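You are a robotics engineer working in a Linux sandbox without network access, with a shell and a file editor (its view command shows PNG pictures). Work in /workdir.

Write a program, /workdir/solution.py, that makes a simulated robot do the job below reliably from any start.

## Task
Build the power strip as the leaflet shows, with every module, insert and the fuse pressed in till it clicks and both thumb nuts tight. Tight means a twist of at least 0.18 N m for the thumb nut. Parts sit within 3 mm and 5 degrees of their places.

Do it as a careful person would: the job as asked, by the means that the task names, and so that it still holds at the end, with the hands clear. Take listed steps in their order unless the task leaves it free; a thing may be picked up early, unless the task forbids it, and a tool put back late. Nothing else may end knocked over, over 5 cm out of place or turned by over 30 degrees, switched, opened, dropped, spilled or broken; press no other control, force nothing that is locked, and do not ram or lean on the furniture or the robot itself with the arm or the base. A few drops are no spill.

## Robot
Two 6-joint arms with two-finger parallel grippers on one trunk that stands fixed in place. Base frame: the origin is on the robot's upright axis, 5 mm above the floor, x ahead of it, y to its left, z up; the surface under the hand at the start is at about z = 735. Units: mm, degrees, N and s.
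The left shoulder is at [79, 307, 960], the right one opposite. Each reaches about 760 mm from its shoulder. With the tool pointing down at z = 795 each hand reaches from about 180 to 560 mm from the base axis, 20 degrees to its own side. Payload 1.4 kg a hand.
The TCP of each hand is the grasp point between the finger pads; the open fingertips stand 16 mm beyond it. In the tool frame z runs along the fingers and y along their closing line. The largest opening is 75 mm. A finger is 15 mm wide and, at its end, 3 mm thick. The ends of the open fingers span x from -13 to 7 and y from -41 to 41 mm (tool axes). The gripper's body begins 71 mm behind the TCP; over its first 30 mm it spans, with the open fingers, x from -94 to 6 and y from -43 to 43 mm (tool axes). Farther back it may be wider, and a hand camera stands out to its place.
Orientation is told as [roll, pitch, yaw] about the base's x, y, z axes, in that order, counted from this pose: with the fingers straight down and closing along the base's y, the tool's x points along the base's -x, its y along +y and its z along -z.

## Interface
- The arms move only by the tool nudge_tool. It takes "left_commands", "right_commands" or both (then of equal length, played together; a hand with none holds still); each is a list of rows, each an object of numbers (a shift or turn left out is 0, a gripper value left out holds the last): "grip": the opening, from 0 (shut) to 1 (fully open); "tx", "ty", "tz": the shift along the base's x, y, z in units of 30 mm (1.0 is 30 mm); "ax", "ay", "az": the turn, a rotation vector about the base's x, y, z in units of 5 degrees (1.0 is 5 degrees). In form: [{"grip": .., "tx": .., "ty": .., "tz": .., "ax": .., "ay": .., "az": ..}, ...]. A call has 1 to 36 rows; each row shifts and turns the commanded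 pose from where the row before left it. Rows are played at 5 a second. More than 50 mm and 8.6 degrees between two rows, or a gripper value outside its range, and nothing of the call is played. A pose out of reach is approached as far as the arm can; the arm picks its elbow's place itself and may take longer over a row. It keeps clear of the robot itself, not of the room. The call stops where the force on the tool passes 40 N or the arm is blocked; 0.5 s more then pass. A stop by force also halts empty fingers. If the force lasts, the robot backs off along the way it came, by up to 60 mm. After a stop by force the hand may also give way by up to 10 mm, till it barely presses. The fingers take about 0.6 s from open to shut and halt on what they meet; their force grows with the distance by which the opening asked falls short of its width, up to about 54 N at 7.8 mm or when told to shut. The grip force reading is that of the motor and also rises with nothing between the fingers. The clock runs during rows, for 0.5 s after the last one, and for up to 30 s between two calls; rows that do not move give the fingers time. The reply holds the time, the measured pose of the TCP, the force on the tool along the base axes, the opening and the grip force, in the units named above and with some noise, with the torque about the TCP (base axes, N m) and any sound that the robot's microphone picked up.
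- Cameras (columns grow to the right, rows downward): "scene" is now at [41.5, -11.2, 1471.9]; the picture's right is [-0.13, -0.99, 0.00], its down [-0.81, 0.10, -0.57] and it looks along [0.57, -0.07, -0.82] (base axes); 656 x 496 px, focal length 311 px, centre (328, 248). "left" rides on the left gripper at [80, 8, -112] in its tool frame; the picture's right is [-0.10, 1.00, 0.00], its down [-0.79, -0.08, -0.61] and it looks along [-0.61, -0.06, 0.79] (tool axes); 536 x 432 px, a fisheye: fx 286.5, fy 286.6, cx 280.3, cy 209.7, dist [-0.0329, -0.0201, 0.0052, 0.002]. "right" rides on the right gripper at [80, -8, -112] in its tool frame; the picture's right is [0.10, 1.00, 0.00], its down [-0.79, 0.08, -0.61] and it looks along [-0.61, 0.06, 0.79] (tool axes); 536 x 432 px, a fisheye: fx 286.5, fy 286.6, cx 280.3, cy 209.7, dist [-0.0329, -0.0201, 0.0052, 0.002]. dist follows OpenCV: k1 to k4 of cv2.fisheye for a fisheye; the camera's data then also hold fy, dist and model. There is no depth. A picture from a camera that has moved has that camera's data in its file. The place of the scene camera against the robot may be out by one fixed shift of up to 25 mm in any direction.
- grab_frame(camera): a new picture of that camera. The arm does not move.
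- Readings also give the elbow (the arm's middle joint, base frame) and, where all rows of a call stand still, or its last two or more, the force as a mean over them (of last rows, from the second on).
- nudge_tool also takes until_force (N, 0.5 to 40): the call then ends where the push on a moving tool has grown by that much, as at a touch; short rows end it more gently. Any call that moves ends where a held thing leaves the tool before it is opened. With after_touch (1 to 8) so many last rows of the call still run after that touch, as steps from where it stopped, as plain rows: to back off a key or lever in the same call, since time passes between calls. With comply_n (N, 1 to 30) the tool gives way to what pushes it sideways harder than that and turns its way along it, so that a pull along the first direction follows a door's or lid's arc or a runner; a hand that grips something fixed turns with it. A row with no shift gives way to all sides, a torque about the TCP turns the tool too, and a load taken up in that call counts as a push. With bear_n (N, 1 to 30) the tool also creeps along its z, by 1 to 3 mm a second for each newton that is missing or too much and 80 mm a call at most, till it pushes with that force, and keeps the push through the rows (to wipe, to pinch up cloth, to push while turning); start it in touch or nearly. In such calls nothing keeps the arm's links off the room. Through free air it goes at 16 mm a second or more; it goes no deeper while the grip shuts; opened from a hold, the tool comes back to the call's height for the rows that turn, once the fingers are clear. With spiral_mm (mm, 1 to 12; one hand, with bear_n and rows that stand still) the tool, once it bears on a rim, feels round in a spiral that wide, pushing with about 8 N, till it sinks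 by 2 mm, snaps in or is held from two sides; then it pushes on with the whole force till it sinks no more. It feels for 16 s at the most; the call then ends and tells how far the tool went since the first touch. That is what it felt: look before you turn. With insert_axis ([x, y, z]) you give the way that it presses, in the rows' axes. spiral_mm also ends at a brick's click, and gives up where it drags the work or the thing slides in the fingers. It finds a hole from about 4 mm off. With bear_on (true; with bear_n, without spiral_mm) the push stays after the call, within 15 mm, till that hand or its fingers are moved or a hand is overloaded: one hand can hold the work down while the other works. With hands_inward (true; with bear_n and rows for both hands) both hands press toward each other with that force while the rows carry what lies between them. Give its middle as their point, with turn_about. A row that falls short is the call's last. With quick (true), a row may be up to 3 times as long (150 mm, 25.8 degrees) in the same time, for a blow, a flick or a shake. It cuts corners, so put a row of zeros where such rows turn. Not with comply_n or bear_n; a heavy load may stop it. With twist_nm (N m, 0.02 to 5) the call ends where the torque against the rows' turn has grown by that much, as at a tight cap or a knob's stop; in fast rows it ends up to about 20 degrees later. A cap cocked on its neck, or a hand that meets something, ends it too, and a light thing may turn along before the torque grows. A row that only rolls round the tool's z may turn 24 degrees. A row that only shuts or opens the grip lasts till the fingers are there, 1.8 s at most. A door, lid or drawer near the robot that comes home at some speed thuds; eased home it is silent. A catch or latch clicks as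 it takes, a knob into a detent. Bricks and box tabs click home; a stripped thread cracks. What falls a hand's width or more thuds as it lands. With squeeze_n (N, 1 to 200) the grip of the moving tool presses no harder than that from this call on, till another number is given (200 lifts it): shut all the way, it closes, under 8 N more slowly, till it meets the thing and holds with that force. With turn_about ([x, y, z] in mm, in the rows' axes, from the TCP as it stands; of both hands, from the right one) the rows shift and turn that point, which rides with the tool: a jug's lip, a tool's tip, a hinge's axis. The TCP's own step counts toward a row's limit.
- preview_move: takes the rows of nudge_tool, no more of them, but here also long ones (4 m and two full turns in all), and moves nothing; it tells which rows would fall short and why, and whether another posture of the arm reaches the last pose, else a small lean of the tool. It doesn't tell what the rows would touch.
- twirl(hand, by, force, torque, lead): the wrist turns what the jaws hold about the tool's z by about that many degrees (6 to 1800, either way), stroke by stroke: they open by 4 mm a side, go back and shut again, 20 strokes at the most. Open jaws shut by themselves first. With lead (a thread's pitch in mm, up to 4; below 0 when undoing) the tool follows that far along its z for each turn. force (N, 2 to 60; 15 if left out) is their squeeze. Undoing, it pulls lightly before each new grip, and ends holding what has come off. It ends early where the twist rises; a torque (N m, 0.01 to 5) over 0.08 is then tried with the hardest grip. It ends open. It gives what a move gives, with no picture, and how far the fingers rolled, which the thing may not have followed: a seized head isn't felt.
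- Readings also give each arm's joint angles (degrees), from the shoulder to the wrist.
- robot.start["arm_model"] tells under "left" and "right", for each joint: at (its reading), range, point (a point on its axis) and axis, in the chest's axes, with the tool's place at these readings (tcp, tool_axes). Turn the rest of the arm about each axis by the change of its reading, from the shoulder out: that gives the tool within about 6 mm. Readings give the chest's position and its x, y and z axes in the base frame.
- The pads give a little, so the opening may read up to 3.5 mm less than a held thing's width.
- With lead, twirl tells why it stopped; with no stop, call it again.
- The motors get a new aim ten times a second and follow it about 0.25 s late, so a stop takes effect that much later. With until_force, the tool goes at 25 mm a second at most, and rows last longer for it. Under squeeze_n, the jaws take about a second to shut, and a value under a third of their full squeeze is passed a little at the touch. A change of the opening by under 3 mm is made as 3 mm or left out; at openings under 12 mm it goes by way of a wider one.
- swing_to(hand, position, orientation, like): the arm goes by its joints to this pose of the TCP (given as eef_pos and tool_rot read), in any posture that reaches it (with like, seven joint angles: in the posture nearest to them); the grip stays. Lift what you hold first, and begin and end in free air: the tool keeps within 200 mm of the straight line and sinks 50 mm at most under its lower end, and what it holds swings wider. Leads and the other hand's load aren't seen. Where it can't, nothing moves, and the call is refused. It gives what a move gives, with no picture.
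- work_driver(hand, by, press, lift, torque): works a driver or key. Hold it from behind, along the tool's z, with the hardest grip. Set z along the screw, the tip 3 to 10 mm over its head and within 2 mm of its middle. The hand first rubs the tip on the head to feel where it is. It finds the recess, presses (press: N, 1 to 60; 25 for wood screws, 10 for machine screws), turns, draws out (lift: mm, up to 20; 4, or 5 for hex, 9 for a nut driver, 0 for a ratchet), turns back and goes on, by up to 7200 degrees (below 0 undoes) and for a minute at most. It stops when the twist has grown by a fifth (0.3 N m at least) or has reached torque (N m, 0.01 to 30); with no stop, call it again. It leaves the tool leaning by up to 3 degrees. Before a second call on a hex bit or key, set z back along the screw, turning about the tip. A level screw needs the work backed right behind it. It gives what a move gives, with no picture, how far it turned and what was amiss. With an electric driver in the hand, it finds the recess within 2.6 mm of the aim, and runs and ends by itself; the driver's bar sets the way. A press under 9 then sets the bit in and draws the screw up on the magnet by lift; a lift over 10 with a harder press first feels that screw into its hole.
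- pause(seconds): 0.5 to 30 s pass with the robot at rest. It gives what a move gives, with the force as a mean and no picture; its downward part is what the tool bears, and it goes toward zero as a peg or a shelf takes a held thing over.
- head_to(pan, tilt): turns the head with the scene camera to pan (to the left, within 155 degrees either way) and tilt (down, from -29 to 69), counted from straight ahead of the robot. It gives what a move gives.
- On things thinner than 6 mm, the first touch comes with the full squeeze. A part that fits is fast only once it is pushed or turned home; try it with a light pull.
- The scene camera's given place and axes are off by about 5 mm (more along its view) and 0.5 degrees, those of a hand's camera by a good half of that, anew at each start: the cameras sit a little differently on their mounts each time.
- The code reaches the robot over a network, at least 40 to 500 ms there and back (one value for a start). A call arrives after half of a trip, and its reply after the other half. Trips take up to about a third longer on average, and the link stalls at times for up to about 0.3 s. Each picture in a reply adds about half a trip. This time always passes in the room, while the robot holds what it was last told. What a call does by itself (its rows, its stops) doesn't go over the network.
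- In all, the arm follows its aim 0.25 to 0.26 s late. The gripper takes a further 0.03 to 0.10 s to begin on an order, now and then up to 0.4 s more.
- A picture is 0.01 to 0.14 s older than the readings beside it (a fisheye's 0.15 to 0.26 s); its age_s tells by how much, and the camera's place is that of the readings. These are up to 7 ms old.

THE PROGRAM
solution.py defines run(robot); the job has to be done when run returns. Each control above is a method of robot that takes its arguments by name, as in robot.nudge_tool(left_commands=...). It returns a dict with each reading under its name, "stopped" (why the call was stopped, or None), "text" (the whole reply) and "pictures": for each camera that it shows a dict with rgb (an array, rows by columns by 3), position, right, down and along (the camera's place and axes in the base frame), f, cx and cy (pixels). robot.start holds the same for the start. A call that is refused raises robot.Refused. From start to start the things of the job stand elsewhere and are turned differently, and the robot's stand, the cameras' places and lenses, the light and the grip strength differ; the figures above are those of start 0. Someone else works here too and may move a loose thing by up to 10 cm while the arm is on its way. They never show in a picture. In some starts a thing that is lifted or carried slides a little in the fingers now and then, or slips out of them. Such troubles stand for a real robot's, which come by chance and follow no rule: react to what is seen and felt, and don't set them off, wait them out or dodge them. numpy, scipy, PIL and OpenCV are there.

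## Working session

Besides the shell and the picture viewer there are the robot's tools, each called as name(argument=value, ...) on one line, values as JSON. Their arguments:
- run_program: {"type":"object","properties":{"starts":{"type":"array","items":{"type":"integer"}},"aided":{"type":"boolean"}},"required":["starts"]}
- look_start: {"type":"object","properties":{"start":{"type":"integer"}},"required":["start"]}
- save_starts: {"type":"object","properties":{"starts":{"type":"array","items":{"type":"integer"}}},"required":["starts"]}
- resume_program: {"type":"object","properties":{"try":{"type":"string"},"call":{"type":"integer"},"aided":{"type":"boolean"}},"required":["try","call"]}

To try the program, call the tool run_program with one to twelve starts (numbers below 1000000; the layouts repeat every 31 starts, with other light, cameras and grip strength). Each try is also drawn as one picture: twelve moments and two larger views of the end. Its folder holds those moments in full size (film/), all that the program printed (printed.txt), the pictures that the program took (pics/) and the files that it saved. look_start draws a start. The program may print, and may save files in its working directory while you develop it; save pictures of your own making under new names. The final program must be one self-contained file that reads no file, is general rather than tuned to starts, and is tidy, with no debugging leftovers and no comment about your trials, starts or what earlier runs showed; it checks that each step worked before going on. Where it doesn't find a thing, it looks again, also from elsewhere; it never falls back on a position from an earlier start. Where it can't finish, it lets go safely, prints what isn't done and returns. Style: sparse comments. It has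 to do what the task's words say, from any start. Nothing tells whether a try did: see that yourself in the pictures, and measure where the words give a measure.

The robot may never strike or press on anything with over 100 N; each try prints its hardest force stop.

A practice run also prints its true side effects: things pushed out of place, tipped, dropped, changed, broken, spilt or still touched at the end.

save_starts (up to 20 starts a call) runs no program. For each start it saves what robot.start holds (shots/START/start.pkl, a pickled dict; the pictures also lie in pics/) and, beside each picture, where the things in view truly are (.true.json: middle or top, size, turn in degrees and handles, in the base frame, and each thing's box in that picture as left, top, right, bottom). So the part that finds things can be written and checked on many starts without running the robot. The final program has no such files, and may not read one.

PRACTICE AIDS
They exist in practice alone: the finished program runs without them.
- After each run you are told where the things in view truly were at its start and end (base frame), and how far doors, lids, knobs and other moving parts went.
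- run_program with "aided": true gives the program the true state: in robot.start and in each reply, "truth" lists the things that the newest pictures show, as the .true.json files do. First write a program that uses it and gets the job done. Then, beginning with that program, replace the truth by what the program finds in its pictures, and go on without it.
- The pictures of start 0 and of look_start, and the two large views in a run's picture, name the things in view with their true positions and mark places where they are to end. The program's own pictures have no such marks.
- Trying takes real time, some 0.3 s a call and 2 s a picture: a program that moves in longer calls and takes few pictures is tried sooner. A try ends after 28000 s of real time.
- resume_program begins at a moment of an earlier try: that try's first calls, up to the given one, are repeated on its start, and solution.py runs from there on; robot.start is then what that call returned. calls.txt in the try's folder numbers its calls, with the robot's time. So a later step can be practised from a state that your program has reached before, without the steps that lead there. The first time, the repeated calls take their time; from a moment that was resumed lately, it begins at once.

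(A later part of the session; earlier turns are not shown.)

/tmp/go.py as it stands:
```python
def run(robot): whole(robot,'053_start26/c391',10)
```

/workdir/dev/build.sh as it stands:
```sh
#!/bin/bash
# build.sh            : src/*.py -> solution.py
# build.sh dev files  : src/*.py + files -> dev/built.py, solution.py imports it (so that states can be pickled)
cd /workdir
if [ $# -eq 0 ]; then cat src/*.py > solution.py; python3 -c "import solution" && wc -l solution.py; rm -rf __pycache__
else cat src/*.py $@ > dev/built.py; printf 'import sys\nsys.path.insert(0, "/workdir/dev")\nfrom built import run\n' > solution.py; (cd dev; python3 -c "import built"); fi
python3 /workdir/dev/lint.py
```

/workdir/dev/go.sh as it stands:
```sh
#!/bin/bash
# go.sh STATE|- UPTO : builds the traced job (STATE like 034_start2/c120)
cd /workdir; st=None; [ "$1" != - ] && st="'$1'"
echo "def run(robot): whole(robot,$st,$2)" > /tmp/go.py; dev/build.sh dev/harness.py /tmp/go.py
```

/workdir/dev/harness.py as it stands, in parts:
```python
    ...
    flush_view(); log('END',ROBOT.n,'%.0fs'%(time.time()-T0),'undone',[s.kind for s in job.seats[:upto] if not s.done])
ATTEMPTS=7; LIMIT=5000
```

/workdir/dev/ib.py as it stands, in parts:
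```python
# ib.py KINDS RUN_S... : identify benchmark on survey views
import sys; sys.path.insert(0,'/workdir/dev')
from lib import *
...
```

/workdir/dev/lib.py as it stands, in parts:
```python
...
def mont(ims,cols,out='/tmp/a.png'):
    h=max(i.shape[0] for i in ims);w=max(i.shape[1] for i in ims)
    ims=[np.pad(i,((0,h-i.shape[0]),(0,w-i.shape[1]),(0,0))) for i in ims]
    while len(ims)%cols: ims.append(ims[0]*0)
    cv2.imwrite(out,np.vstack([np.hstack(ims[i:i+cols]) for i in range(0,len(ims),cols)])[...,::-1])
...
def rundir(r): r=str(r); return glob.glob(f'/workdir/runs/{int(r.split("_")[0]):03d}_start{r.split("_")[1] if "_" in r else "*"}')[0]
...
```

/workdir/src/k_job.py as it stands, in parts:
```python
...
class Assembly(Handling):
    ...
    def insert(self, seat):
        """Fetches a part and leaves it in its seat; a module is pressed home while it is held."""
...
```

run_program(starts=[155,156,157,159,160,161,162,163,164,165,173,181])

```text
start 155: the program ran to its end; ended at 3471 s after 1001 calls; force stops 0; side effects: none; picture: runs/058_start155/film.png
truly, at the start (base frame, mm): module channel middle [518.0, -61.0, 763.0], turned 81.0 degrees; end block middle [716.0, 186.0, 750.0], turned 8.0 degrees; end block middle [457.0, -378.0, 750.0], turned -5.0 degrees; strip cover middle [396.0, -25.0, 745.0], turned 76.0 degrees; fuse module middle [567.0, -393.0, 753.0], turned -158.0 degrees; mains module middle [409.0, 356.0, 753.0], turned -162.0 degrees; mains module middle [437.0, -286.0, 753.0], turned -107.0 degrees; mains module middle [342.0, -509.0, 753.0], turned -78.0 degrees; charger module middle [537.0, 338.0, 753.0], turned -111.0 degrees; data module middle [429.0, 269.0, 753.0], turned 148.0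 degrees; data insert middle [297.0, -103.0, 742.0], turned 119.0 degrees; data insert middle [540.0, 207.0, 742.0], turned -115.0 degrees; fuse carrier middle [461.0, -512.0, 743.0], turned -94.0 degrees; thumb nut middle [328.0, 1.0, 742.0], turned -17.0 degrees; thumb nut middle [347.0, -337.0, 742.0], turned -175.0 degrees; fuse block middle [336.0, -416.0, 745.0], turned -99.0 degrees
truly, at the end (base frame, mm): module channel middle [518.0, -60.0, 763.0], turned 81.0 degrees; end block middle [544.0, 103.0, 756.0], turned -99.0 degrees; end block middle [491.0, -223.0, 756.0], turned -99.0 degrees; strip cover middle [396.0, -25.0, 745.0], turned 76.0 degrees; fuse module middle [498.0, -181.0, 759.0], turned -99.0 degrees; mains module middle [522.0, -36.0, 759.0], turned -99.0 degrees; mains module middle [514.0, -84.0, 759.0], turned -99.0 degrees; mains module middle [506.0, -133.0, 759.0], turned 81.0 degrees; charger module middle [530.0, 12.0, 759.0], turned 81.0 degrees; data module middle [537.0, 60.0, 759.0], turned 81.0 degrees; data insert middle [297.0, -103.0, 742.0], turned 119.0 degrees; data insert middle [540.0, 207.0, 742.0], turned -115.0 degrees; fuse carrier middle [492.0, -203.0, 785.0], turned -150.0 degrees; thumb nut middle [328.0, 1.0, 742.0], turned -17.0 degrees; thumb nut middle [347.0, -337.0, 742.0], turned -175.0 degrees; fuse block middle [336.0, -416.0, 745.0], turned -99.0 degrees
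fuse module: the fuse module isn't where it should be
fuse: the fuse doesn't sit in its place
fuse: the fuse isn't where it should be
fuse: the fuse isn't to be found
fuse: the fuse isn't to be found
fuse: the fuse isn't to be found
fuse: the fuse isn't to be found
fuse: the fuse isn't to be found
fuse: the fuse isn't to be found
fuse: the fuse isn't to be found
fuse: the fuse isn't to be found
fuse: the fuse isn't to be found
fuse: the fuse isn't to be found
Giving up: the fuse isn't to be found
Not done: fuse, blue insert, yellow insert, cover, nut, nut

start 156: the program ran to its end; ended at 2068 s after 796 calls; force stops 0; side effects: none; picture: runs/058_start156/film.png
truly, at the start (base frame, mm): module channel middle [499.0, 116.0, 759.0], turned -73.0 degrees; end block middle [413.0, 418.0, 747.0], turned 168.0 degrees; end block middle [400.0, -49.0, 747.0], turned 64.0 degrees; strip cover middle [360.0, 174.0, 742.0], turned 97.0 degrees; fuse module middle [317.0, -140.0, 750.0], turned 131.0 degrees; mains module middle [238.0, 399.0, 750.0], turned 144.0 degrees; mains module middle [495.0, -344.0, 750.0], turned -99.0 degrees; mains module middle [573.0, -253.0, 750.0], turned 111.0 degrees; charger module middle [365.0, 505.0, 750.0], turned 61.0 degrees; data module middle [239.0, 487.0, 750.0], turned 100.0 degrees; data insert middle [598.0, 550.0, 740.0], turned 88.0 degrees; data insert middle [442.0, 482.0, 740.0], turned 77.0 degrees; fuse carrier middle [455.0, -258.0, 740.0], turned 175.0 degrees; thumb nut middle [215.0, 209.0, 740.0], turned 43.0 degrees; thumb nut middle [312.0, -40.0, 740.0], turned 13.0 degrees; fuse block middle [385.0, -239.0, 742.0], turned -82.0 degrees
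truly, at the end (base frame, mm): module channel middle [497.0, 115.0, 759.0], turned -74.0 degrees; end block middle [539.0, -34.0, 753.0], turned 106.0 degrees; strip cover middle [497.0, 116.0, 762.0], turned 106.0 degrees; fuse module middle [466.0, 226.0, 755.0], turned 105.0 degrees; mains module middle [479.0, 182.0, 755.0], turned 105.0 degrees; mains module middle [491.0, 138.0, 755.0], turned -75.0 degrees; mains module middle [503.0, 93.0, 755.0], turned 105.0 degrees; charger module middle [516.0, 49.0, 756.0], turned -74.0 degrees; data module middle [528.0, 5.0, 756.0], turned -74.0 degrees; data insert middle [525.0, 15.0, 772.0], turned -74.0 degrees; data insert middle [531.0, -5.0, 772.0], turned -74.0 degrees; fuse carrier middle [466.0, 226.0, 769.0], turned -78.0 degrees; thumb nut middle [539.0, -34.0, 779.0], turned 88.0 degrees; thumb nut middle [456.0, 265.0, 779.0], turned 170.0 degrees; visiting cards middle [416.0, -437.0, 761.0], turned 14.0 degrees; welcome box left lid wing middle [429.0, -653.0, 734.0], turned to 0.0 degrees (shut 90.0, open 0.0)
truly, parts that move: welcome box left lid wing turns from 90 (shut) to 0 (open) degrees: 0 at the start, 0 to 0 on the way, 0 at the end
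nut: the nut lies otherwise than planned
The power strip is built.

start 157: the program ran to its end; ended at 2322 s after 820 calls; force stops 0; side effects: none; picture: runs/058_start157/film.png
truly, at the start (base frame, mm): module channel middle [435.0, -65.0, 763.0], turned -92.0 degrees; end block middle [237.0, -70.0, 750.0], turned -121.0 degrees; end block middle [520.0, -215.0, 750.0], turned 8.0 degrees; strip cover middle [334.0, -71.0, 745.0], turned -92.0 degrees; fuse module middle [379.0, -460.0, 753.0], turned 89.0 degrees; mains module middle [416.0, 206.0, 753.0], turned 113.0 degrees; mains module middle [381.0, -365.0, 753.0], turned -127.0 degrees; mains module middle [574.0, -387.0, 753.0], turned -44.0 degrees; charger module middle [498.0, 366.0, 753.0], turned 141.0 degrees; data module middle [389.0, 335.0, 753.0], turned -58.0 degrees; data insert middle [520.0, 107.0, 741.0], turned -79.0 degrees; data insert middle [601.0, 238.0, 741.0], turned 22.0 degrees; fuse carrier middle [239.0, -279.0, 742.0], turned 123.0 degrees; thumb nut middle [513.0, -74.0, 741.0], turned 145.0 degrees; thumb nut middle [250.0, -221.0, 741.0], turned -104.0 degrees; fuse block middle [287.0, -398.0, 744.0], turned -93.0 degrees
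truly, at the end (base frame, mm): module channel middle [435.0, -65.0, 763.0], turned -92.0 degrees; end block middle [429.0, -240.0, 756.0], turned 89.0 degrees; strip cover middle [435.0, -64.0, 766.0], turned -92.0 degrees; fuse module middle [438.0, 64.0, 759.0], turned -92.0 degrees; mains module middle [437.0, 13.0, 759.0], turned 88.0 degrees; mains module middle [435.0, -39.0, 760.0], turned -92.0 degrees; mains module middle [434.0, -91.0, 759.0], turned 88.0 degrees; charger module middle [432.0, -143.0, 759.0], turned -91.0 degrees; data module middle [431.0, -194.0, 759.0], turned -92.0 degrees; data insert middle [431.0, -183.0, 777.0], turned -92.0 degrees; data insert middle [430.0, -206.0, 777.0], turned -92.0 degrees; fuse carrier middle [438.0, 64.0, 774.0], turned 174.0 degrees; thumb nut middle [429.0, -240.0, 786.0], turned -47.0 degrees; thumb nut middle [440.0, 110.0, 786.0], turned 86.0 degrees; fuse block middle [287.0, -398.0, 744.0], turned -93.0 degrees; visiting cards middle [283.0, -598.0, 744.0], turned 3.0 degrees
charger: the left arm stopped short: stopped in row 7 (left hand): the held thing left the tool; the commanded pose is now the measured one
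data module: the left arm stopped short: stopped in row 9 (left hand): the held thing left the tool; the commanded pose is now the measured one
The power strip is built.

start 159: the program ran to its end; ended at 2416 s after 977 calls; force stops 0; side effects: none; picture: runs/058_start159/film.png
truly, at the start (base frame, mm): module channel middle [575.0, 131.0, 766.0], turned -73.0 degrees; end block middle [564.0, 399.0, 754.0], turned 83.0 degrees; end block middle [402.0, -112.0, 754.0], turned 53.0 degrees; strip cover middle [451.0, 100.0, 750.0], turned -82.0 degrees; fuse module middle [794.0, -253.0, 757.0], turned 140.0 degrees; mains module middle [437.0, 325.0, 757.0], turned 178.0 degrees; mains module middle [608.0, -273.0, 757.0], turned 174.0 degrees; mains module middle [646.0, -171.0, 757.0], turned -107.0 degrees; charger module middle [462.0, 432.0, 757.0], turned 149.0 degrees; data module middle [370.0, 143.0, 757.0], turned -115.0 degrees; data insert middle [364.0, 345.0, 747.0], turned 179.0 degrees; data insert middle [626.0, 457.0, 747.0], turned 18.0 degrees; fuse carrier middle [472.0, -191.0, 748.0], turned -10.0 degrees; thumb nut middle [467.0, -131.0, 747.0], turned 167.0 degrees; thumb nut middle [358.0, 274.0, 747.0], turned 35.0 degrees; visiting cards middle [546.0, -502.0, 750.0], turned 16.0 degrees
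truly, at the end (base frame, mm): module channel middle [543.0, 119.0, 766.0], turned -90.0 degrees; end block middle [542.0, -32.0, 760.0], turned -90.0 degrees; strip cover middle [543.0, 118.0, 769.0], turned -90.0 degrees; fuse module middle [542.0, 231.0, 762.0], turned -90.0 degrees; mains module middle [543.0, 186.0, 763.0], turned 90.0 degrees; mains module middle [543.0, 141.0, 762.0], turned -90.0 degrees; mains module middle [543.0, 96.0, 763.0], turned -90.0 degrees; charger module middle [543.0, 52.0, 763.0], turned 90.0 degrees; data module middle [543.0, 7.0, 762.0], turned -90.0 degrees; data insert middle [543.0, 17.0, 778.0], turned -90.0 degrees; data insert middle [543.0, -3.0, 778.0], turned -90.0 degrees; fuse carrier middle [542.0, 231.0, 776.0], turned 92.0 degrees; thumb nut middle [543.0, -32.0, 785.0], turned -48.0 degrees; thumb nut middle [542.0, 270.0, 785.0], turned -170.0 degrees; visiting cards middle [546.0, -502.0, 750.0], turned 16.0 degrees; fuse block middle [507.0, -306.0, 749.0], turned -80.0 degrees
red module: the red module isn't where it should be
The power strip is built.

start 160: the program ran to its end; ended at 2693 s after 1081 calls; force stops 0; side effects: none; picture: runs/058_start160/film.png
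truly, at the start (base frame, mm): module channel middle [470.0, 6.0, 770.0], turned -106.0 degrees; end block middle [628.0, 205.0, 759.0], turned 176.0 degrees; end block middle [474.0, -218.0, 759.0], turned 55.0 degrees; strip cover middle [363.0, 28.0, 754.0], turned -108.0 degrees; fuse module middle [472.0, -301.0, 761.0], turned -18.0 degrees; mains module middle [543.0, 327.0, 761.0], turned -31.0 degrees; mains module middle [543.0, -159.0, 761.0], turned -125.0 degrees; mains module middle [380.0, -302.0, 761.0], turned -141.0 degrees; charger module middle [463.0, 306.0, 761.0], turned 86.0 degrees; data module middle [502.0, 431.0, 761.0], turned 151.0 degrees; data insert middle [390.0, 252.0, 751.0], turned 0.0 degrees; data insert middle [453.0, 232.0, 751.0], turned 56.0 degrees; fuse carrier middle [262.0, -211.0, 752.0], turned -141.0 degrees; thumb nut middle [323.0, -174.0, 752.0], turned 172.0 degrees; thumb nut middle [278.0, -44.0, 752.0], turned 167.0 degrees; fuse block middle [291.0, -310.0, 754.0], turned -103.0 degrees
truly, at the end (base frame, mm): module channel middle [467.0, 5.0, 770.0], turned -106.0 degrees; end block middle [425.0, -141.0, 764.0], turned 74.0 degrees; strip cover middle [467.0, 5.0, 773.0], turned -106.0 degrees; fuse module middle [498.0, 113.0, 767.0], turned 74.0 degrees; mains module middle [486.0, 70.0, 767.0], turned -106.0 degrees; mains module middle [473.0, 27.0, 767.0], turned -106.0 degrees; mains module middle [461.0, -16.0, 767.0], turned -106.0 degrees; charger module middle [448.0, -60.0, 767.0], turned -106.0 degrees; data module middle [436.0, -103.0, 767.0], turned -106.0 degrees; data insert middle [439.0, -93.0, 783.0], turned -106.0 degrees; data insert middle [433.0, -113.0, 783.0], turned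 -106.0 degrees; fuse carrier middle [498.0, 113.0, 780.0], turned 62.0 degrees; thumb nut middle [425.0, -141.0, 790.0], turned -68.0 degrees; thumb nut middle [509.0, 151.0, 790.0], turned -150.0 degrees; visiting cards middle [252.0, -506.0, 754.0], turned -7.0 degrees; paper clips middle [382.0, -541.0, 754.0], turned -23.0 degrees
red module: the red module isn't where it should be
blue insert: the blue insert doesn't sit in its place
blue insert: the blue insert isn't where it should be
blue insert: the blue insert isn't to be found
blue insert: the blue insert isn't where it should be
blue insert: the blue insert lies otherwise than planned
yellow insert: the fingers missed the yellow insert
yellow insert: the fingers missed the yellow insert
The power strip is built.

start 161: the program ran to its end; ended at 2079 s after 871 calls; force stops 0; side effects: none; picture: runs/058_start161/film.png
truly, at the start (base frame, mm): module channel middle [455.0, 3.0, 760.0], turned -95.0 degrees; end block middle [461.0, 231.0, 749.0], turned -178.0 degrees; end block middle [471.0, -257.0, 749.0], turned 101.0 degrees; strip cover middle [313.0, -63.0, 744.0], turned -90.0 degrees; fuse module middle [238.0, -37.0, 751.0], turned 172.0 degrees; mains module middle [372.0, 334.0, 751.0], turned -58.0 degrees; mains module middle [458.0, -348.0, 751.0], turned -47.0 degrees; mains module middle [379.0, -459.0, 751.0], turned -20.0 degrees; charger module middle [293.0, 295.0, 751.0], turned -176.0 degrees; data module middle [701.0, 297.0, 751.0], turned -152.0 degrees; data insert middle [446.0, 350.0, 741.0], turned 161.0 degrees; data insert middle [393.0, 219.0, 741.0], turned 11.0 degrees; fuse carrier middle [633.0, -366.0, 742.0], turned -109.0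 degrees; thumb nut middle [256.0, -128.0, 741.0], turned -97.0 degrees; thumb nut middle [335.0, 223.0, 741.0], turned 22.0 degrees; fuse block middle [337.0, -346.0, 744.0], turned -89.0 degrees
truly, at the end (base frame, mm): module channel middle [456.0, 3.0, 760.0], turned -96.0 degrees; end block middle [441.0, -149.0, 754.0], turned -96.0 degrees; strip cover middle [456.0, 4.0, 763.0], turned -96.0 degrees; fuse module middle [467.0, 116.0, 757.0], turned 84.0 degrees; mains module middle [463.0, 71.0, 757.0], turned 84.0 degrees; mains module middle [458.0, 26.0, 757.0], turned 84.0 degrees; mains module middle [454.0, -19.0, 757.0], turned 84.0 degrees; charger module middle [449.0, -64.0, 757.0], turned -96.0 degrees; data module middle [445.0, -110.0, 757.0], turned -96.0 degrees; data insert middle [446.0, -99.0, 773.0], turned -97.0 degrees; data insert middle [444.0, -120.0, 773.0], turned -96.0 degrees; fuse carrier middle [467.0, 116.0, 770.0], turned -101.0 degrees; thumb nut middle [441.0, -149.0, 780.0], turned 145.0 degrees; thumb nut middle [471.0, 156.0, 780.0], turned -179.0 degrees; visiting cards middle [346.0, -545.0, 761.0], turned 7.0 degrees; fuse block middle [337.0, -346.0, 744.0], turned -89.0 degrees
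white module: the left arm stopped short: stopped in row 6 (left hand): the held thing left the tool; the commanded pose is now the measured one
data module: something is in the way of the data module
data module: the data module lies otherwise than planned
data module: the data module lies otherwise than planned
data module: the data module lies otherwise than planned
data module: the data module lies otherwise than planned
end block: the end block isn't where it should be
The power strip is built.

start 162: the program ran to its end; ended at 2309 s after 906 calls; force stops 0; side effects: none; picture: runs/058_start162/film.png
truly, at the start (base frame, mm): module channel middle [489.0, -141.0, 770.0], turned -108.0 degrees; end block middle [590.0, 136.0, 758.0], turned -40.0 degrees; end block middle [174.0, -465.0, 758.0], turned 168.0 degrees; strip cover middle [328.0, -194.0, 754.0], turned 77.0 degrees; fuse module middle [332.0, -550.0, 761.0], turned -30.0 degrees; mains module middle [406.0, 295.0, 761.0], turned -98.0 degrees; mains module middle [389.0, -467.0, 761.0], turned -88.0 degrees; mains module middle [208.0, -358.0, 761.0], turned -82.0 degrees; charger module middle [508.0, 138.0, 761.0], turned 11.0 degrees; data module middle [550.0, 295.0, 761.0], turned -92.0 degrees; data insert middle [654.0, 218.0, 751.0], turned -96.0 degrees; data insert middle [697.0, 120.0, 751.0], turned 99.0 degrees; fuse carrier middle [366.0, -396.0, 752.0], turned -85.0 degrees; thumb nut middle [213.0, -275.0, 751.0], turned 104.0 degrees; thumb nut middle [466.0, -360.0, 751.0], turned 3.0 degrees; fuse block middle [250.0, -441.0, 753.0], turned -101.0 degrees
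truly, at the end (base frame, mm): module channel middle [486.0, -140.0, 770.0], turned -107.0 degrees; end block middle [442.0, -284.0, 764.0], turned -107.0 degrees; strip cover middle [485.0, -141.0, 773.0], turned 73.0 degrees; fuse module middle [518.0, -34.0, 766.0], turned 73.0 degrees; mains module middle [505.0, -76.0, 766.0], turned -107.0 degrees; mains module middle [492.0, -119.0, 766.0], turned 73.0 degrees; mains module middle [479.0, -161.0, 766.0], turned 73.0 degrees; charger module middle [466.0, -204.0, 766.0], turned 73.0 degrees; data module middle [453.0, -246.0, 767.0], turned -108.0 degrees; data insert middle [456.0, -237.0, 782.0], turned -108.0 degrees; data insert middle [450.0, -256.0, 782.0], turned -108.0 degrees; fuse carrier middle [518.0, -34.0, 780.0], turned 159.0 degrees; thumb nut middle [442.0, -284.0, 789.0], turned 48.0 degrees; thumb nut middle [529.0, 3.0, 789.0], turned 50.0 degrees; fuse block middle [250.0, -441.0, 753.0], turned -101.0 degrees; visiting cards middle [216.0, -639.0, 754.0], turned -5.0 degrees
The power strip is built.

start 163: the program ran to its end; ended at 2104 s after 782 calls; force stops 0; side effects: none; picture: runs/058_start163/film.png
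truly, at the start (base frame, mm): module channel middle [478.0, -58.0, 760.0], turned -97.0 degrees; end block middle [355.0, 165.0, 747.0], turned 148.0 degrees; end block middle [323.0, -468.0, 747.0], turned -167.0 degrees; strip cover middle [344.0, -76.0, 742.0], turned -96.0 degrees; fuse module middle [622.0, -349.0, 750.0], turned 170.0 degrees; mains module middle [514.0, 246.0, 750.0], turned -15.0 degrees; mains module middle [492.0, -505.0, 750.0], turned 178.0 degrees; mains module middle [627.0, -424.0, 750.0], turned 121.0 degrees; charger module middle [332.0, 384.0, 750.0], turned -54.0 degrees; data module middle [572.0, 7.0, 750.0], turned -138.0 degrees; data insert middle [287.0, 4.0, 739.0], turned 44.0 degrees; data insert middle [631.0, 212.0, 739.0], turned 118.0 degrees; fuse carrier middle [504.0, -330.0, 740.0], turned -49.0 degrees; thumb nut middle [552.0, -163.0, 739.0], turned -49.0 degrees; thumb nut middle [406.0, -89.0, 739.0], turned -101.0 degrees; fuse block middle [294.0, -398.0, 742.0], turned -97.0 degrees
truly, at the end (base frame, mm): module channel middle [476.0, -58.0, 760.0], turned -97.0 degrees; end block middle [455.0, -222.0, 753.0], turned 82.0 degrees; strip cover middle [476.0, -58.0, 763.0], turned -98.0 degrees; fuse module middle [492.0, 64.0, 756.0], turned -98.0 degrees; mains module middle [486.0, 15.0, 756.0], turned -98.0 degrees; mains module middle [479.0, -34.0, 756.0], turned -98.0 degrees; mains module middle [473.0, -82.0, 756.0], turned -98.0 degrees; charger module middle [467.0, -131.0, 756.0], turned -97.0 degrees; data module middle [460.0, -179.0, 756.0], turned -98.0 degrees; data insert middle [462.0, -168.0, 773.0], turned -98.0 degrees; data insert middle [459.0, -190.0, 773.0], turned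 -97.0 degrees; fuse carrier middle [492.0, 64.0, 771.0], turned 145.0 degrees; thumb nut middle [455.0, -222.0, 781.0], turned 55.0 degrees; thumb nut middle [497.0, 106.0, 781.0], turned 120.0 degrees; fuse block middle [294.0, -398.0, 742.0], turned -97.0 degrees; visiting cards middle [275.0, -597.0, 742.0], turned -1.0 degrees
The power strip is built.

start 164: the program ran to its end; ended at 1923 s after 765 calls; force stops 0; side effects: none; picture: runs/058_start164/film.png
truly, at the start (base frame, mm): module channel middle [463.0, 35.0, 757.0], turned -86.0 degrees; end block middle [642.0, 371.0, 746.0], turned 149.0 degrees; end block middle [280.0, -379.0, 746.0], turned -177.0 degrees; strip cover middle [324.0, -68.0, 741.0], turned -91.0 degrees; fuse module middle [565.0, -100.0, 748.0], turned -165.0 degrees; mains module middle [337.0, 425.0, 748.0], turned -94.0 degrees; mains module middle [589.0, -205.0, 748.0], turned 16.0 degrees; mains module middle [501.0, -349.0, 748.0], turned 104.0 degrees; charger module middle [266.0, 290.0, 748.0], turned 167.0 degrees; data module middle [543.0, 94.0, 748.0], turned -148.0 degrees; data insert middle [534.0, 157.0, 739.0], turned -10.0 degrees; data insert middle [207.0, 330.0, 739.0], turned 89.0 degrees; fuse carrier middle [402.0, -48.0, 739.0], turned 4.0 degrees; thumb nut middle [566.0, -38.0, 739.0], turned 104.0 degrees; thumb nut middle [408.0, -210.0, 739.0], turned 20.0 degrees; fuse block middle [350.0, -334.0, 752.0], turned -86.0 degrees
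truly, at the end (base frame, mm): module channel middle [459.0, 35.0, 757.0], turned -87.0 degrees; end block middle [466.0, -115.0, 751.0], turned -87.0 degrees; strip cover middle [459.0, 35.0, 760.0], turned -87.0 degrees; fuse module middle [454.0, 146.0, 754.0], turned -87.0 degrees; mains module middle [456.0, 102.0, 754.0], turned 93.0 degrees; mains module middle [458.0, 57.0, 754.0], turned 93.0 degrees; mains module middle [460.0, 13.0, 754.0], turned 93.0 degrees; charger module middle [462.0, -32.0, 754.0], turned 93.0 degrees; data module middle [464.0, -76.0, 754.0], turned -87.0 degrees; data insert middle [464.0, -66.0, 769.0], turned -87.0 degrees; data insert middle [465.0, -86.0, 769.0], turned -88.0 degrees; fuse carrier middle [454.0, 146.0, 767.0], turned 81.0 degrees; thumb nut middle [452.0, 185.0, 777.0], turned 81.0 degrees; thumb nut middle [466.0, -115.0, 777.0], turned 55.0 degrees; visiting cards middle [370.0, -533.0, 742.0], turned 10.0 degrees; fuse block middle [350.0, -334.0, 752.0], turned -86.0 degrees
white module: the white module isn't where it should be
The power strip is built.

start 165: the program ran to its end; ended at 2227 s after 855 calls; force stops 0; side effects: none; picture: runs/058_start165/film.png
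truly, at the start (base frame, mm): module channel middle [513.0, 12.0, 762.0], turned -107.0 degrees; end block middle [640.0, 95.0, 750.0], turned -158.0 degrees; end block middle [293.0, -99.0, 750.0], turned 14.0 degrees; strip cover middle [395.0, -7.0, 746.0], turned -109.0 degrees; fuse module middle [314.0, -444.0, 753.0], turned 75.0 degrees; mains module middle [625.0, 224.0, 753.0], turned -133.0 degrees; mains module middle [391.0, -267.0, 753.0], turned 147.0 degrees; mains module middle [316.0, -277.0, 753.0], turned -23.0 degrees; charger module middle [500.0, 417.0, 753.0], turned -153.0 degrees; data module middle [443.0, 214.0, 753.0], turned 152.0 degrees; data insert middle [514.0, 241.0, 743.0], turned 112.0 degrees; data insert middle [748.0, 215.0, 743.0], turned 172.0 degrees; fuse carrier middle [538.0, -450.0, 744.0], turned -26.0 degrees; thumb nut middle [318.0, 18.0, 743.0], turned -120.0 degrees; thumb nut middle [273.0, -165.0, 743.0], turned -38.0 degrees; fuse block middle [307.0, -346.0, 745.0], turned -102.0 degrees
truly, at the end (base frame, mm): module channel middle [505.0, 16.0, 762.0], turned -103.0 degrees; end block middle [470.0, -130.0, 756.0], turned 76.0 degrees; strip cover middle [505.0, 16.0, 765.0], turned -104.0 degrees; fuse module middle [531.0, 125.0, 758.0], turned -103.0 degrees; mains module middle [521.0, 81.0, 758.0], turned 76.0 degrees; mains module middle [510.0, 38.0, 758.0], turned -104.0 degrees; mains module middle [500.0, -5.0, 758.0], turned 77.0 degrees; charger module middle [490.0, -49.0, 758.0], turned -104.0 degrees; data module middle [479.0, -92.0, 758.0], turned -104.0 degrees; data insert middle [482.0, -82.0, 774.0], turned 77.0 degrees; data insert middle [477.0, -102.0, 774.0], turned 76.0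 degrees; fuse carrier middle [531.0, 125.0, 771.0], turned -145.0 degrees; thumb nut middle [540.0, 163.0, 781.0], turned -76.0 degrees; thumb nut middle [470.0, -130.0, 781.0], turned -148.0 degrees; visiting cards middle [270.0, -542.0, 747.0], turned -6.0 degrees; fuse block middle [307.0, -346.0, 745.0], turned -102.0 degrees
end block: the end block isn't where it should be
The power strip is built.

start 173: the program ran to its end; ended at 1879 s after 740 calls; force stops 0; side effects: none; picture: runs/058_start173/film.png
truly, at the start (base frame, mm): module channel middle [482.0, 112.0, 764.0], turned -98.0 degrees; end block middle [583.0, 232.0, 752.0], turned -165.0 degrees; end block middle [255.0, 93.0, 752.0], turned -48.0 degrees; strip cover middle [344.0, 152.0, 747.0], turned -101.0 degrees; fuse module middle [364.0, -358.0, 755.0], turned 172.0 degrees; mains module middle [494.0, 380.0, 755.0], turned 174.0 degrees; mains module middle [641.0, -245.0, 755.0], turned -2.0 degrees; mains module middle [484.0, -173.0, 755.0], turned -81.0 degrees; charger module middle [607.0, 397.0, 755.0], turned 4.0 degrees; data module middle [285.0, 465.0, 755.0], turned 160.0 degrees; data insert middle [385.0, 361.0, 744.0], turned -51.0 degrees; data insert middle [390.0, 514.0, 744.0], turned -8.0 degrees; fuse carrier middle [577.0, -196.0, 745.0], turned -25.0 degrees; thumb nut middle [449.0, 329.0, 744.0], turned 158.0 degrees; thumb nut middle [304.0, -115.0, 744.0], turned -92.0 degrees; fuse block middle [282.0, -246.0, 747.0], turned -98.0 degrees
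truly, at the end (base frame, mm): module channel middle [481.0, 112.0, 764.0], turned -98.0 degrees; end block middle [458.0, -43.0, 757.0], turned 81.0 degrees; strip cover middle [480.0, 112.0, 767.0], turned -98.0 degrees; fuse module middle [497.0, 226.0, 760.0], turned 82.0 degrees; mains module middle [491.0, 181.0, 760.0], turned 82.0 degrees; mains module middle [484.0, 135.0, 760.0], turned 82.0 degrees; mains module middle [477.0, 89.0, 760.0], turned -98.0 degrees; charger module middle [471.0, 43.0, 760.0], turned -98.0 degrees; data module middle [464.0, -2.0, 760.0], turned -98.0 degrees; data insert middle [465.0, 8.0, 776.0], turned -98.0 degrees; data insert middle [462.0, -13.0, 777.0], turned -98.0 degrees; fuse carrier middle [497.0, 226.0, 774.0], turned -111.0 degrees; thumb nut middle [503.0, 266.0, 784.0], turned 60.0 degrees; thumb nut middle [458.0, -43.0, 784.0], turned -148.0 degrees; visiting cards middle [260.0, -445.0, 747.0], turned -2.0 degrees; paper clips middle [393.0, -467.0, 758.0], turned -18.0 degrees
end block: the end block isn't where it should be
The power strip is built.

start 181: the program ran to its end; ended at 2256 s after 851 calls; force stops 0; side effects: none; picture: runs/058_start181/film.png
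truly, at the start (base frame, mm): module channel middle [383.0, 286.0, 763.0], turned -75.0 degrees; end block middle [216.0, 578.0, 750.0], turned 37.0 degrees; end block middle [272.0, -33.0, 750.0], turned -99.0 degrees; strip cover middle [282.0, 248.0, 746.0], turned -70.0 degrees; fuse module middle [219.0, 125.0, 754.0], turned 119.0 degrees; mains module middle [412.0, 514.0, 754.0], turned -79.0 degrees; mains module middle [389.0, 1.0, 754.0], turned -19.0 degrees; mains module middle [509.0, 183.0, 754.0], turned 112.0 degrees; charger module middle [578.0, 621.0, 754.0], turned 124.0 degrees; data module middle [310.0, 570.0, 754.0], turned -68.0 degrees; data insert middle [186.0, 257.0, 743.0], turned 50.0 degrees; data insert middle [198.0, 656.0, 743.0], turned -166.0 degrees; fuse carrier middle [479.0, -84.0, 743.0], turned 4.0 degrees; thumb nut middle [253.0, 57.0, 743.0], turned -62.0 degrees; thumb nut middle [457.0, 327.0, 743.0], turned 163.0 degrees; fuse block middle [362.0, -123.0, 745.0], turned -75.0 degrees
truly, at the end (base frame, mm): module channel middle [383.0, 286.0, 763.0], turned -74.0 degrees; end block middle [338.0, 444.0, 757.0], turned 106.0 degrees; strip cover middle [383.0, 286.0, 766.0], turned -74.0 degrees; fuse module middle [350.0, 403.0, 760.0], turned -74.0 degrees; mains module middle [363.0, 356.0, 760.0], turned 106.0 degrees; mains module middle [376.0, 309.0, 760.0], turned -74.0 degrees; mains module middle [389.0, 263.0, 760.0], turned 105.0 degrees; charger module middle [403.0, 216.0, 761.0], turned -75.0 degrees; data module middle [416.0, 169.0, 760.0], turned -75.0 degrees; data insert middle [413.0, 180.0, 777.0], turned 105.0 degrees; data insert middle [418.0, 158.0, 777.0], turned -75.0 degrees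; fuse carrier middle [350.0, 403.0, 774.0], turned -41.0 degrees; thumb nut middle [339.0, 444.0, 784.0], turned 36.0 degrees; thumb nut middle [427.0, 128.0, 784.0], turned -153.0 degrees; welcome box left lid wing middle [458.0, -529.0, 737.0], turned to 0.0 degrees (shut 90.0, open 0.0); visiting cards middle [418.0, -315.0, 745.0], turned 21.0 degrees
truly, parts that move: welcome box left lid wing turns from 90 (shut) to 0 (open) degrees: 0 at the start, 0 to 0 on the way, 0 at the end
end block: the left arm stopped short: stopped in row 8 (left hand): the held thing left the tool; the commanded pose is now the measured one
fuse: the right arm stopped short: stopped in row 10 (right hand): the held thing left the tool; the commanded pose is now the measured one
blue insert: the left arm stopped short: ["row 23 (row 23: the arm would meet the robot's body; short by 5.0 mm and 0.0 degrees)"]
cover: the cover lies otherwise than planned
The power strip is built.
```

```bash
cd /workdir; ls runs/058_start155/pics | grep png | tr '\n' ' ' | cut -c1-2200; echo; grep -n grab_frame runs/058_start155/calls.txt | awk '{print $1}' | cut -d: -f2 | head -110 | tr '\n' ' '; cat runs/058_start155/pics/020_*.json
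```

```text
000_left.png 000_right.png 000_scene.png 007_scene.png 011_left.png 016_left.png 020_left.png 024_left.png 027_left.png 032_left.png 036_left.png 043_right.png 048_right.png 052_right.png 056_right.png 059_right.png 064_right.png 067_right.png 072_scene.png 076_right.png 079_right.png 085_left.png 088_left.png 093_right.png 097_right.png 1000_right.png 1002_right.png 1004_right.png 1008_scene.png 1010_scene.png 1012_right.png 1014_right.png 1016_right.png 1018_right.png 1020_right.png 1022_right.png 1024_right.png 1027_right.png 1030_right.png 1032_right.png 1034_right.png 1036_right.png 1041_left.png 1044_left.png 1047_left.png 1049_left.png 1052_left.png 1054_left.png 1056_left.png 1058_left.png 105_scene.png 1065_scene.png 107_right.png 111_right.png 119_right.png 123_right.png 135_right.png 142_right.png 146_right.png 157_right.png 165_right.png 169_right.png 184_left.png 191_left.png 195_left.png 207_left.png 214_left.png 218_left.png 228_left.png 234_left.png 239_left.png 252_right.png 259_right.png 264_right.png 273_right.png 278_left.png 284_left.png 288_left.png 296_left.png 298_left.png 303_right.png 306_right.png 313_right.png 318_right.png 324_right.png 326_right.png 328_right.png 336_scene.png 339_right.png 346_scene.png 348_right.png 351_right.png 355_scene.png 357_right.png 359_right.png 361_right.png 363_right.png 367_scene.png 369_scene.png 371_right.png 373_right.png 375_right.png 377_right.png 379_right.png 381_right.png 384_right.png 387_right.png 390_right.png 392_right.png 394_right.png 397_right.png 402_left.png 405_left.png 407_left.png 409_left.png 413_left.png 415_left.png 417_left.png 419_left.png 426_scene.png 428_scene.png 430_right.png 432_right.png 434_right.png 436_right.png 440_scene.png 442_scene.png 444_right.png 446_right.png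 448_right.png 450_right.png 452_right.png 454_right.png 457_right.png 460_right.png 463_right.png 465_right.png 467_right.png 470_right.png 475_left.png 478_left.png 480_left.png 482_left.png 486_left.png 488_left.png 490_left.png 492_left.png 499_scene.png 501_scene.png 503_right.png 505_right.png 507_right.png 509_right.png 513_scene.png 515_scene.png 517_right.png 519_right.png 521_right.png 523_right.

6 9 12 15 18 21 24 27 32 36 39 42 45 48 51 55 58 60 64 66 70 73 80 82 85 92 96 106 112 116 126 133 137 150 156 160 171 177 181 190 196 200 212 219 223 232 236 242 246 253 255 259 262 269 273 279 281 283 290 293 300 302 305 309 311 313 315 317 321 323 325 327 329 331 333 335 337 340 343 345 347 349 354 357 359 361 364 366 368 370 377 379 381 383 385 387 391 393 395 397 399 401 403 405 407 410 413 415 417 419 {"position": [428.8, -29.1, 1022.2], "right": [-0.9173, 0.1834, -0.3536], "down": [0.0831, 0.9562, 0.2804], "along": [0.3896, 0.2279, -0.8924], "f": 286.5, "cx": 280.3, "cy": 209.7, "fy": 286.6, "dist": [-0.0329, -0.0201, 0.0052, 0.002], "model": "fisheye", "age_s": 0.248}
```

```bash
cd /workdir && export OMP_NUM_THREADS=1 && cat > dev/pp.py <<'E'
# pp.py RUN_S zoom crop|- N... : raw pictures of a real run
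import sys; sys.path.insert(0,'/workdir/dev')
from lib import *
d=rundir(sys.argv[1]); z=float(sys.argv[2]); c=None if sys.argv[3]=='-' else tuple(map(int,sys.argv[3].split(','))); ims=[]
for n in sys.argv[4:]:
    f=glob.glob(f'{d}/pics/{int(n):03d}_*.png')[0]; im=cv2.imread(f)[...,::-1]
    if 'scene' not in f: im=im[::-1,::-1]
    if c: im=im[c[1]:c[3],c[0]:c[2]]
    im=cv2.resize((255*(im/255.)**.7).astype('uint8'),None,fx=z,fy=z,interpolation=cv2.INTER_CUBIC); cv2.putText(im,n,(3,14),0,.5,(255,255,0),1); ims.append(im)
mont(ims,max(1,min(len(ims),1650//ims[0].shape[1])))
E
python3 dev/pp.py 58_155 1.3 100,170,410,432 296 298 303 306 313 318 324 326 328 339 348 351; sed -n 250,290p runs/058_start155/calls.txt | awk '{printf "%s %s %s; ",$1,$2,substr($4,1,1)}'
```

```text
250 606.7 n; 251 608.2 n; 252 611.0 n; 253 611.1 g; 254 621.4 n; 255 621.5 g; 256 630.9 n; 257 631.8 s; 258 634.7 n; 259 634.9 g; 260 638.6 n; 261 641.1 n; 262 641.3 g; 263 642.8 n; 264 645.1 n; 265 647.4 n; 266 649.1 n; 267 652.2 n; 268 660.0 n; 269 660.2 g; 270 662.9 n; 271 665.2 n; 272 667.5 n; 273 667.7 g; 274 671.5 n; 275 672.6 n; 276 673.9 n; 277 675.4 n; 278 678.1 n; 279 678.2 g; 280 685.3 n; 281 685.5 g; 282 694.4 n; 283 694.6 g; 284 702.1 n; 285 703.4 n; 286 706.1 n; 287 709.1 n; 288 710.0 s; 289 711.2 h; 290 711.4 g; 
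```

View /tmp/a.png

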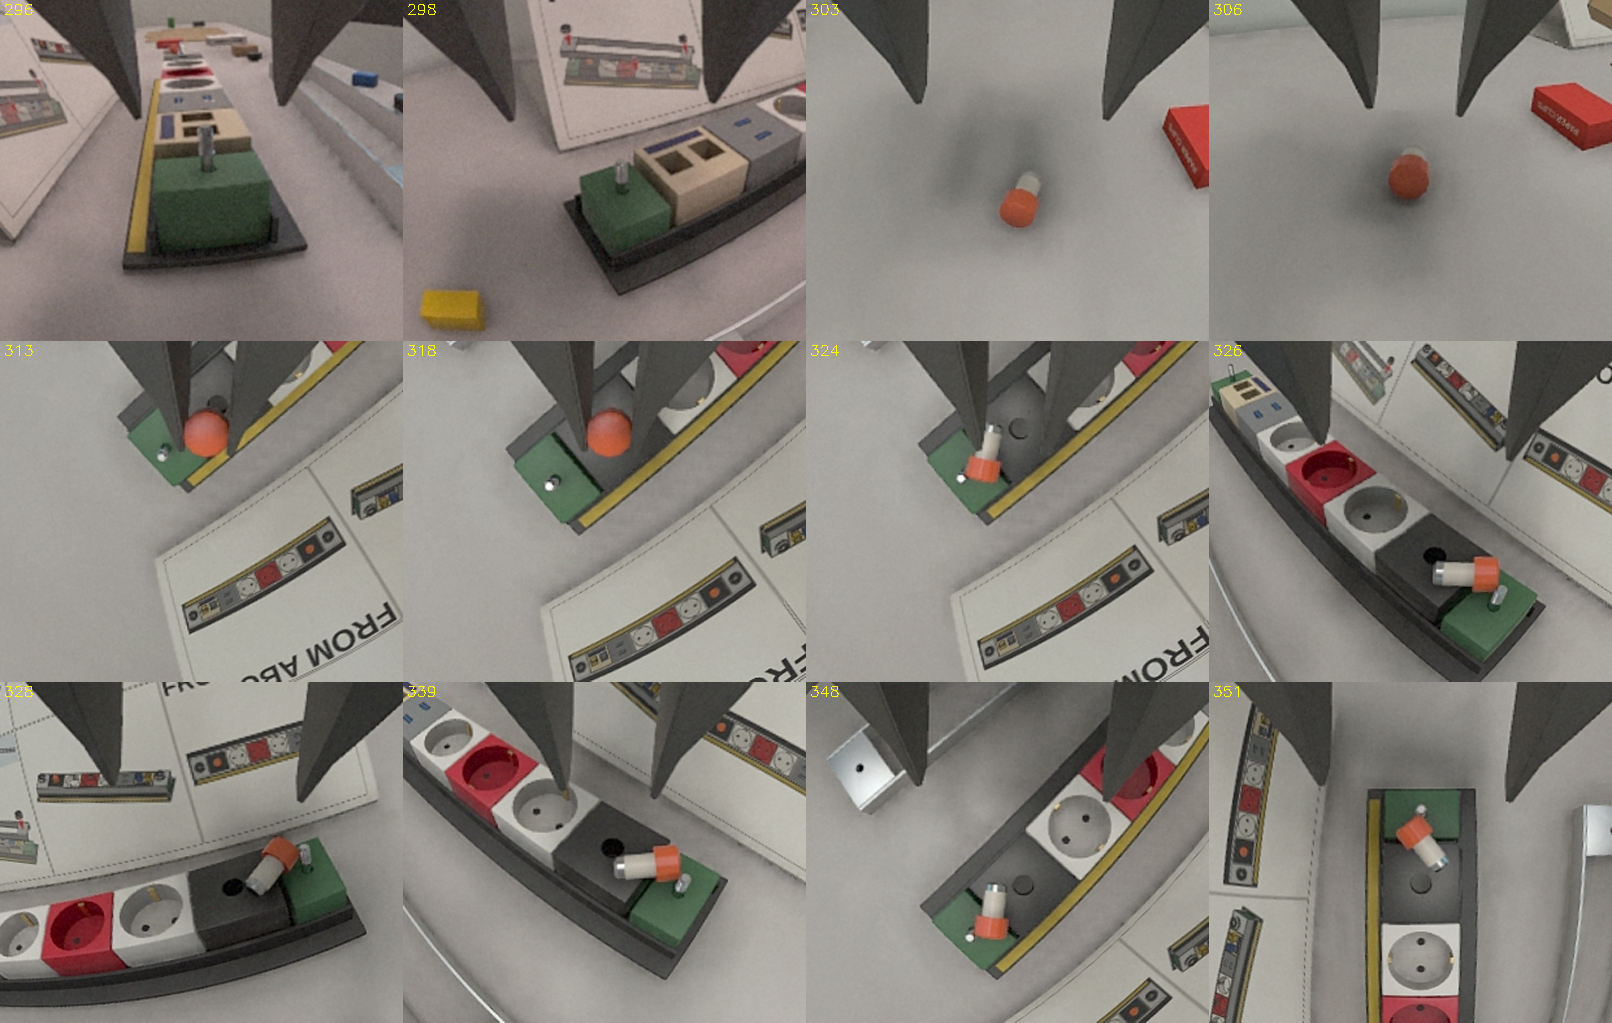

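```bash
cd /workdir && export OMP_NUM_THREADS=1 && sed -i 's/^ATTEMPTS=7/ATTEMPTS=3/' dev/harness.py && dev/go.sh - 10 && sed -i 's/^ATTEMPTS=3/ATTEMPTS=7/' dev/harness.py; ls runs/058_start160/pics | grep png | sort -n | sed 's/.png//; s/_\(.\).*/\1/' | tr '\n' ' ' | cut -c1-900; echo;  ls runs/058_start161/pics | grep png | sort -n | sed 's/.png//; s/_\(.\).*/\1/' | tr '\n' ' ' | cut -c1-500
```

```text
000l 000r 000s 007s 011l 015l 019l 024l 027l 033l 037l 044r 048r 052r 056r 060r 063r 067r 072s 076r 079r 082r 085r 090l 093l 098r 103r 111r 115r 136l 143l 148l 166r 173s 175r 178r 185r 189r 200r 207r 211r 233l 241l 245l 257l 266l 275l 279r 285r 290r 302l 309l 313l 322l 326r 333r 337r 347r 349r 355l 361l 365l 393l 435l 442l 445l 455l 458l 464l 472l 474l 480l 484l 489l 491l 494l 501s 504r 511s 514r 517r 521s 523s 525s 527r 529r 531r 533r 535r 538r 540r 543r 545r 549l 551l 554l 557l 559l 561l 563l 565l 567l 574s 576s 578s 580s 582r 584r 586r 588r 590r 594r 596r 598r 600r 607s 610r 612r 618l 625s 628r 637r 645r 647r 654r 661r 663r 670r 677r 679r 687r 691r 700r 702r 715l 719r 732s 735l 741l 748l 752r 764s 766l 774l 781l 783l 790l 794l 799l 804r 816r 822r 826r 833r 837l 843l 848l 854l 856l 877l 895l 914l 934l 954l 978r 985r 990r 996r 998r 1016r 1033r 1051r 1067r 1084r 1102r 1118r 1136l 

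000l 000r 000s 007s 011l 016l 019l 023l 029l 033l 037l 043r 048r 052r 056r 060r 063r 067r 072s 074r 080l 085r 090l 095r 098r 102l 107r 110r 112r 114r 119s 121r 127l 134l 138l 149l 164s 166l 168l 171l 179l 184l 197r 203r 208r 232r 240r 244r 260l 266l 274l 278r 287r 291r 304l 314l 324s 326l 333l 335l 343s 346l 353s 356l 363s 366l 373s 376l 382l 390l 394r 402r 407r 420l 429l 433l 444l 448r 456s 458r 462l 470l 479l 484r 492r 496r 507r 509r 512r 520r 528r 533l 539l 543l 554l 556l 567l 570l 578l 585l 
```

run_program(starts=[155,160], aided=true)

```text
start 155: the program ran to its end; ended at 997 s after 419 calls; force stops 0; side effects: none; picture: runs/059_start155/film.png
truly, at the start (base frame, mm): module channel middle [518.0, -61.0, 763.0], turned 81.0 degrees; end block middle [716.0, 186.0, 750.0], turned 8.0 degrees; end block middle [457.0, -378.0, 750.0], turned -5.0 degrees; strip cover middle [396.0, -25.0, 745.0], turned 76.0 degrees; fuse module middle [567.0, -393.0, 753.0], turned -158.0 degrees; mains module middle [409.0, 356.0, 753.0], turned -162.0 degrees; mains module middle [437.0, -286.0, 753.0], turned -107.0 degrees; mains module middle [342.0, -509.0, 753.0], turned -78.0 degrees; charger module middle [537.0, 338.0, 753.0], turned -111.0 degrees; data module middle [429.0, 269.0, 753.0], turned 148.0 degrees; data insert middle [297.0, -103.0, 742.0], turned 119.0 degrees; data insert middle [540.0, 207.0, 742.0], turned -115.0 degrees; fuse carrier middle [461.0, -512.0, 743.0], turned -94.0 degrees; thumb nut middle [328.0, 1.0, 742.0], turned -17.0 degrees; thumb nut middle [347.0, -337.0, 742.0], turned -175.0 degrees; fuse block middle [336.0, -416.0, 745.0], turned -99.0 degrees
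truly, at the end (base frame, mm): module channel middle [518.0, -61.0, 763.0], turned 81.0 degrees; end block middle [544.0, 103.0, 756.0], turned 81.0 degrees; end block middle [491.0, -223.0, 756.0], turned -100.0 degrees; strip cover middle [396.0, -25.0, 745.0], turned 76.0 degrees; fuse module middle [498.0, -181.0, 759.0], turned -99.0 degrees; mains module middle [522.0, -36.0, 759.0], turned -99.0 degrees; mains module middle [514.0, -85.0, 759.0], turned 81.0 degrees; mains module middle [506.0, -133.0, 759.0], turned 81.0 degrees; charger module middle [530.0, 12.0, 759.0], turned 81.0 degrees; data module middle [538.0, 60.0, 759.0], turned 81.0 degrees; data insert middle [536.0, 49.0, 776.0], turned 81.0 degrees; data insert middle [540.0, 207.0, 742.0], turned -115.0 degrees; fuse carrier middle [498.0, -181.0, 773.0], turned -102.0 degrees; thumb nut middle [328.0, 1.0, 742.0], turned -17.0 degrees; thumb nut middle [347.0, -337.0, 742.0], turned -175.0 degrees; fuse block middle [336.0, -416.0, 745.0], turned -99.0 degrees
red module: the red module isn't where it should be

start 160: the program ran to its end; ended at 1014 s after 456 calls; force stops 0; side effects: none; picture: runs/059_start160/film.png
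truly, at the start (base frame, mm): module channel middle [470.0, 6.0, 770.0], turned -106.0 degrees; end block middle [628.0, 205.0, 759.0], turned 176.0 degrees; end block middle [474.0, -218.0, 759.0], turned 55.0 degrees; strip cover middle [363.0, 28.0, 754.0], turned -108.0 degrees; fuse module middle [472.0, -301.0, 761.0], turned -18.0 degrees; mains module middle [543.0, 327.0, 761.0], turned -31.0 degrees; mains module middle [543.0, -159.0, 761.0], turned -125.0 degrees; mains module middle [380.0, -302.0, 761.0], turned -141.0 degrees; charger module middle [463.0, 306.0, 761.0], turned 86.0 degrees; data module middle [502.0, 431.0, 761.0], turned 151.0 degrees; data insert middle [390.0, 252.0, 751.0], turned 0.0 degrees; data insert middle [453.0, 232.0, 751.0], turned 56.0 degrees; fuse carrier middle [262.0, -211.0, 752.0], turned -141.0 degrees; thumb nut middle [323.0, -174.0, 752.0], turned 172.0 degrees; thumb nut middle [278.0, -44.0, 752.0], turned 167.0 degrees; fuse block middle [291.0, -310.0, 754.0], turned -103.0 degrees
truly, at the end (base frame, mm): module channel middle [458.0, -3.0, 770.0], turned -107.0 degrees; end block middle [503.0, 142.0, 764.0], turned 73.0 degrees; end block middle [414.0, -148.0, 764.0], turned 72.0 degrees; strip cover middle [363.0, 28.0, 754.0], turned -108.0 degrees; fuse module middle [491.0, 105.0, 767.0], turned 73.0 degrees; mains module middle [478.0, 62.0, 767.0], turned -107.0 degrees; mains module middle [465.0, 19.0, 767.0], turned -108.0 degrees; mains module middle [452.0, -25.0, 767.0], turned -107.0 degrees; charger module middle [439.0, -67.0, 767.0], turned -107.0 degrees; data module middle [425.0, -110.0, 767.0], turned -107.0 degrees; data insert middle [429.0, -101.0, 783.0], turned 73.0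 degrees; data insert middle [453.0, 232.0, 751.0], turned 56.0 degrees; fuse carrier middle [491.0, 105.0, 780.0], turned 62.0 degrees; thumb nut middle [323.0, -174.0, 752.0], turned 172.0 degrees; thumb nut middle [278.0, -44.0, 752.0], turned 167.0 degrees; visiting cards middle [252.0, -506.0, 754.0], turned -7.0 degrees
```

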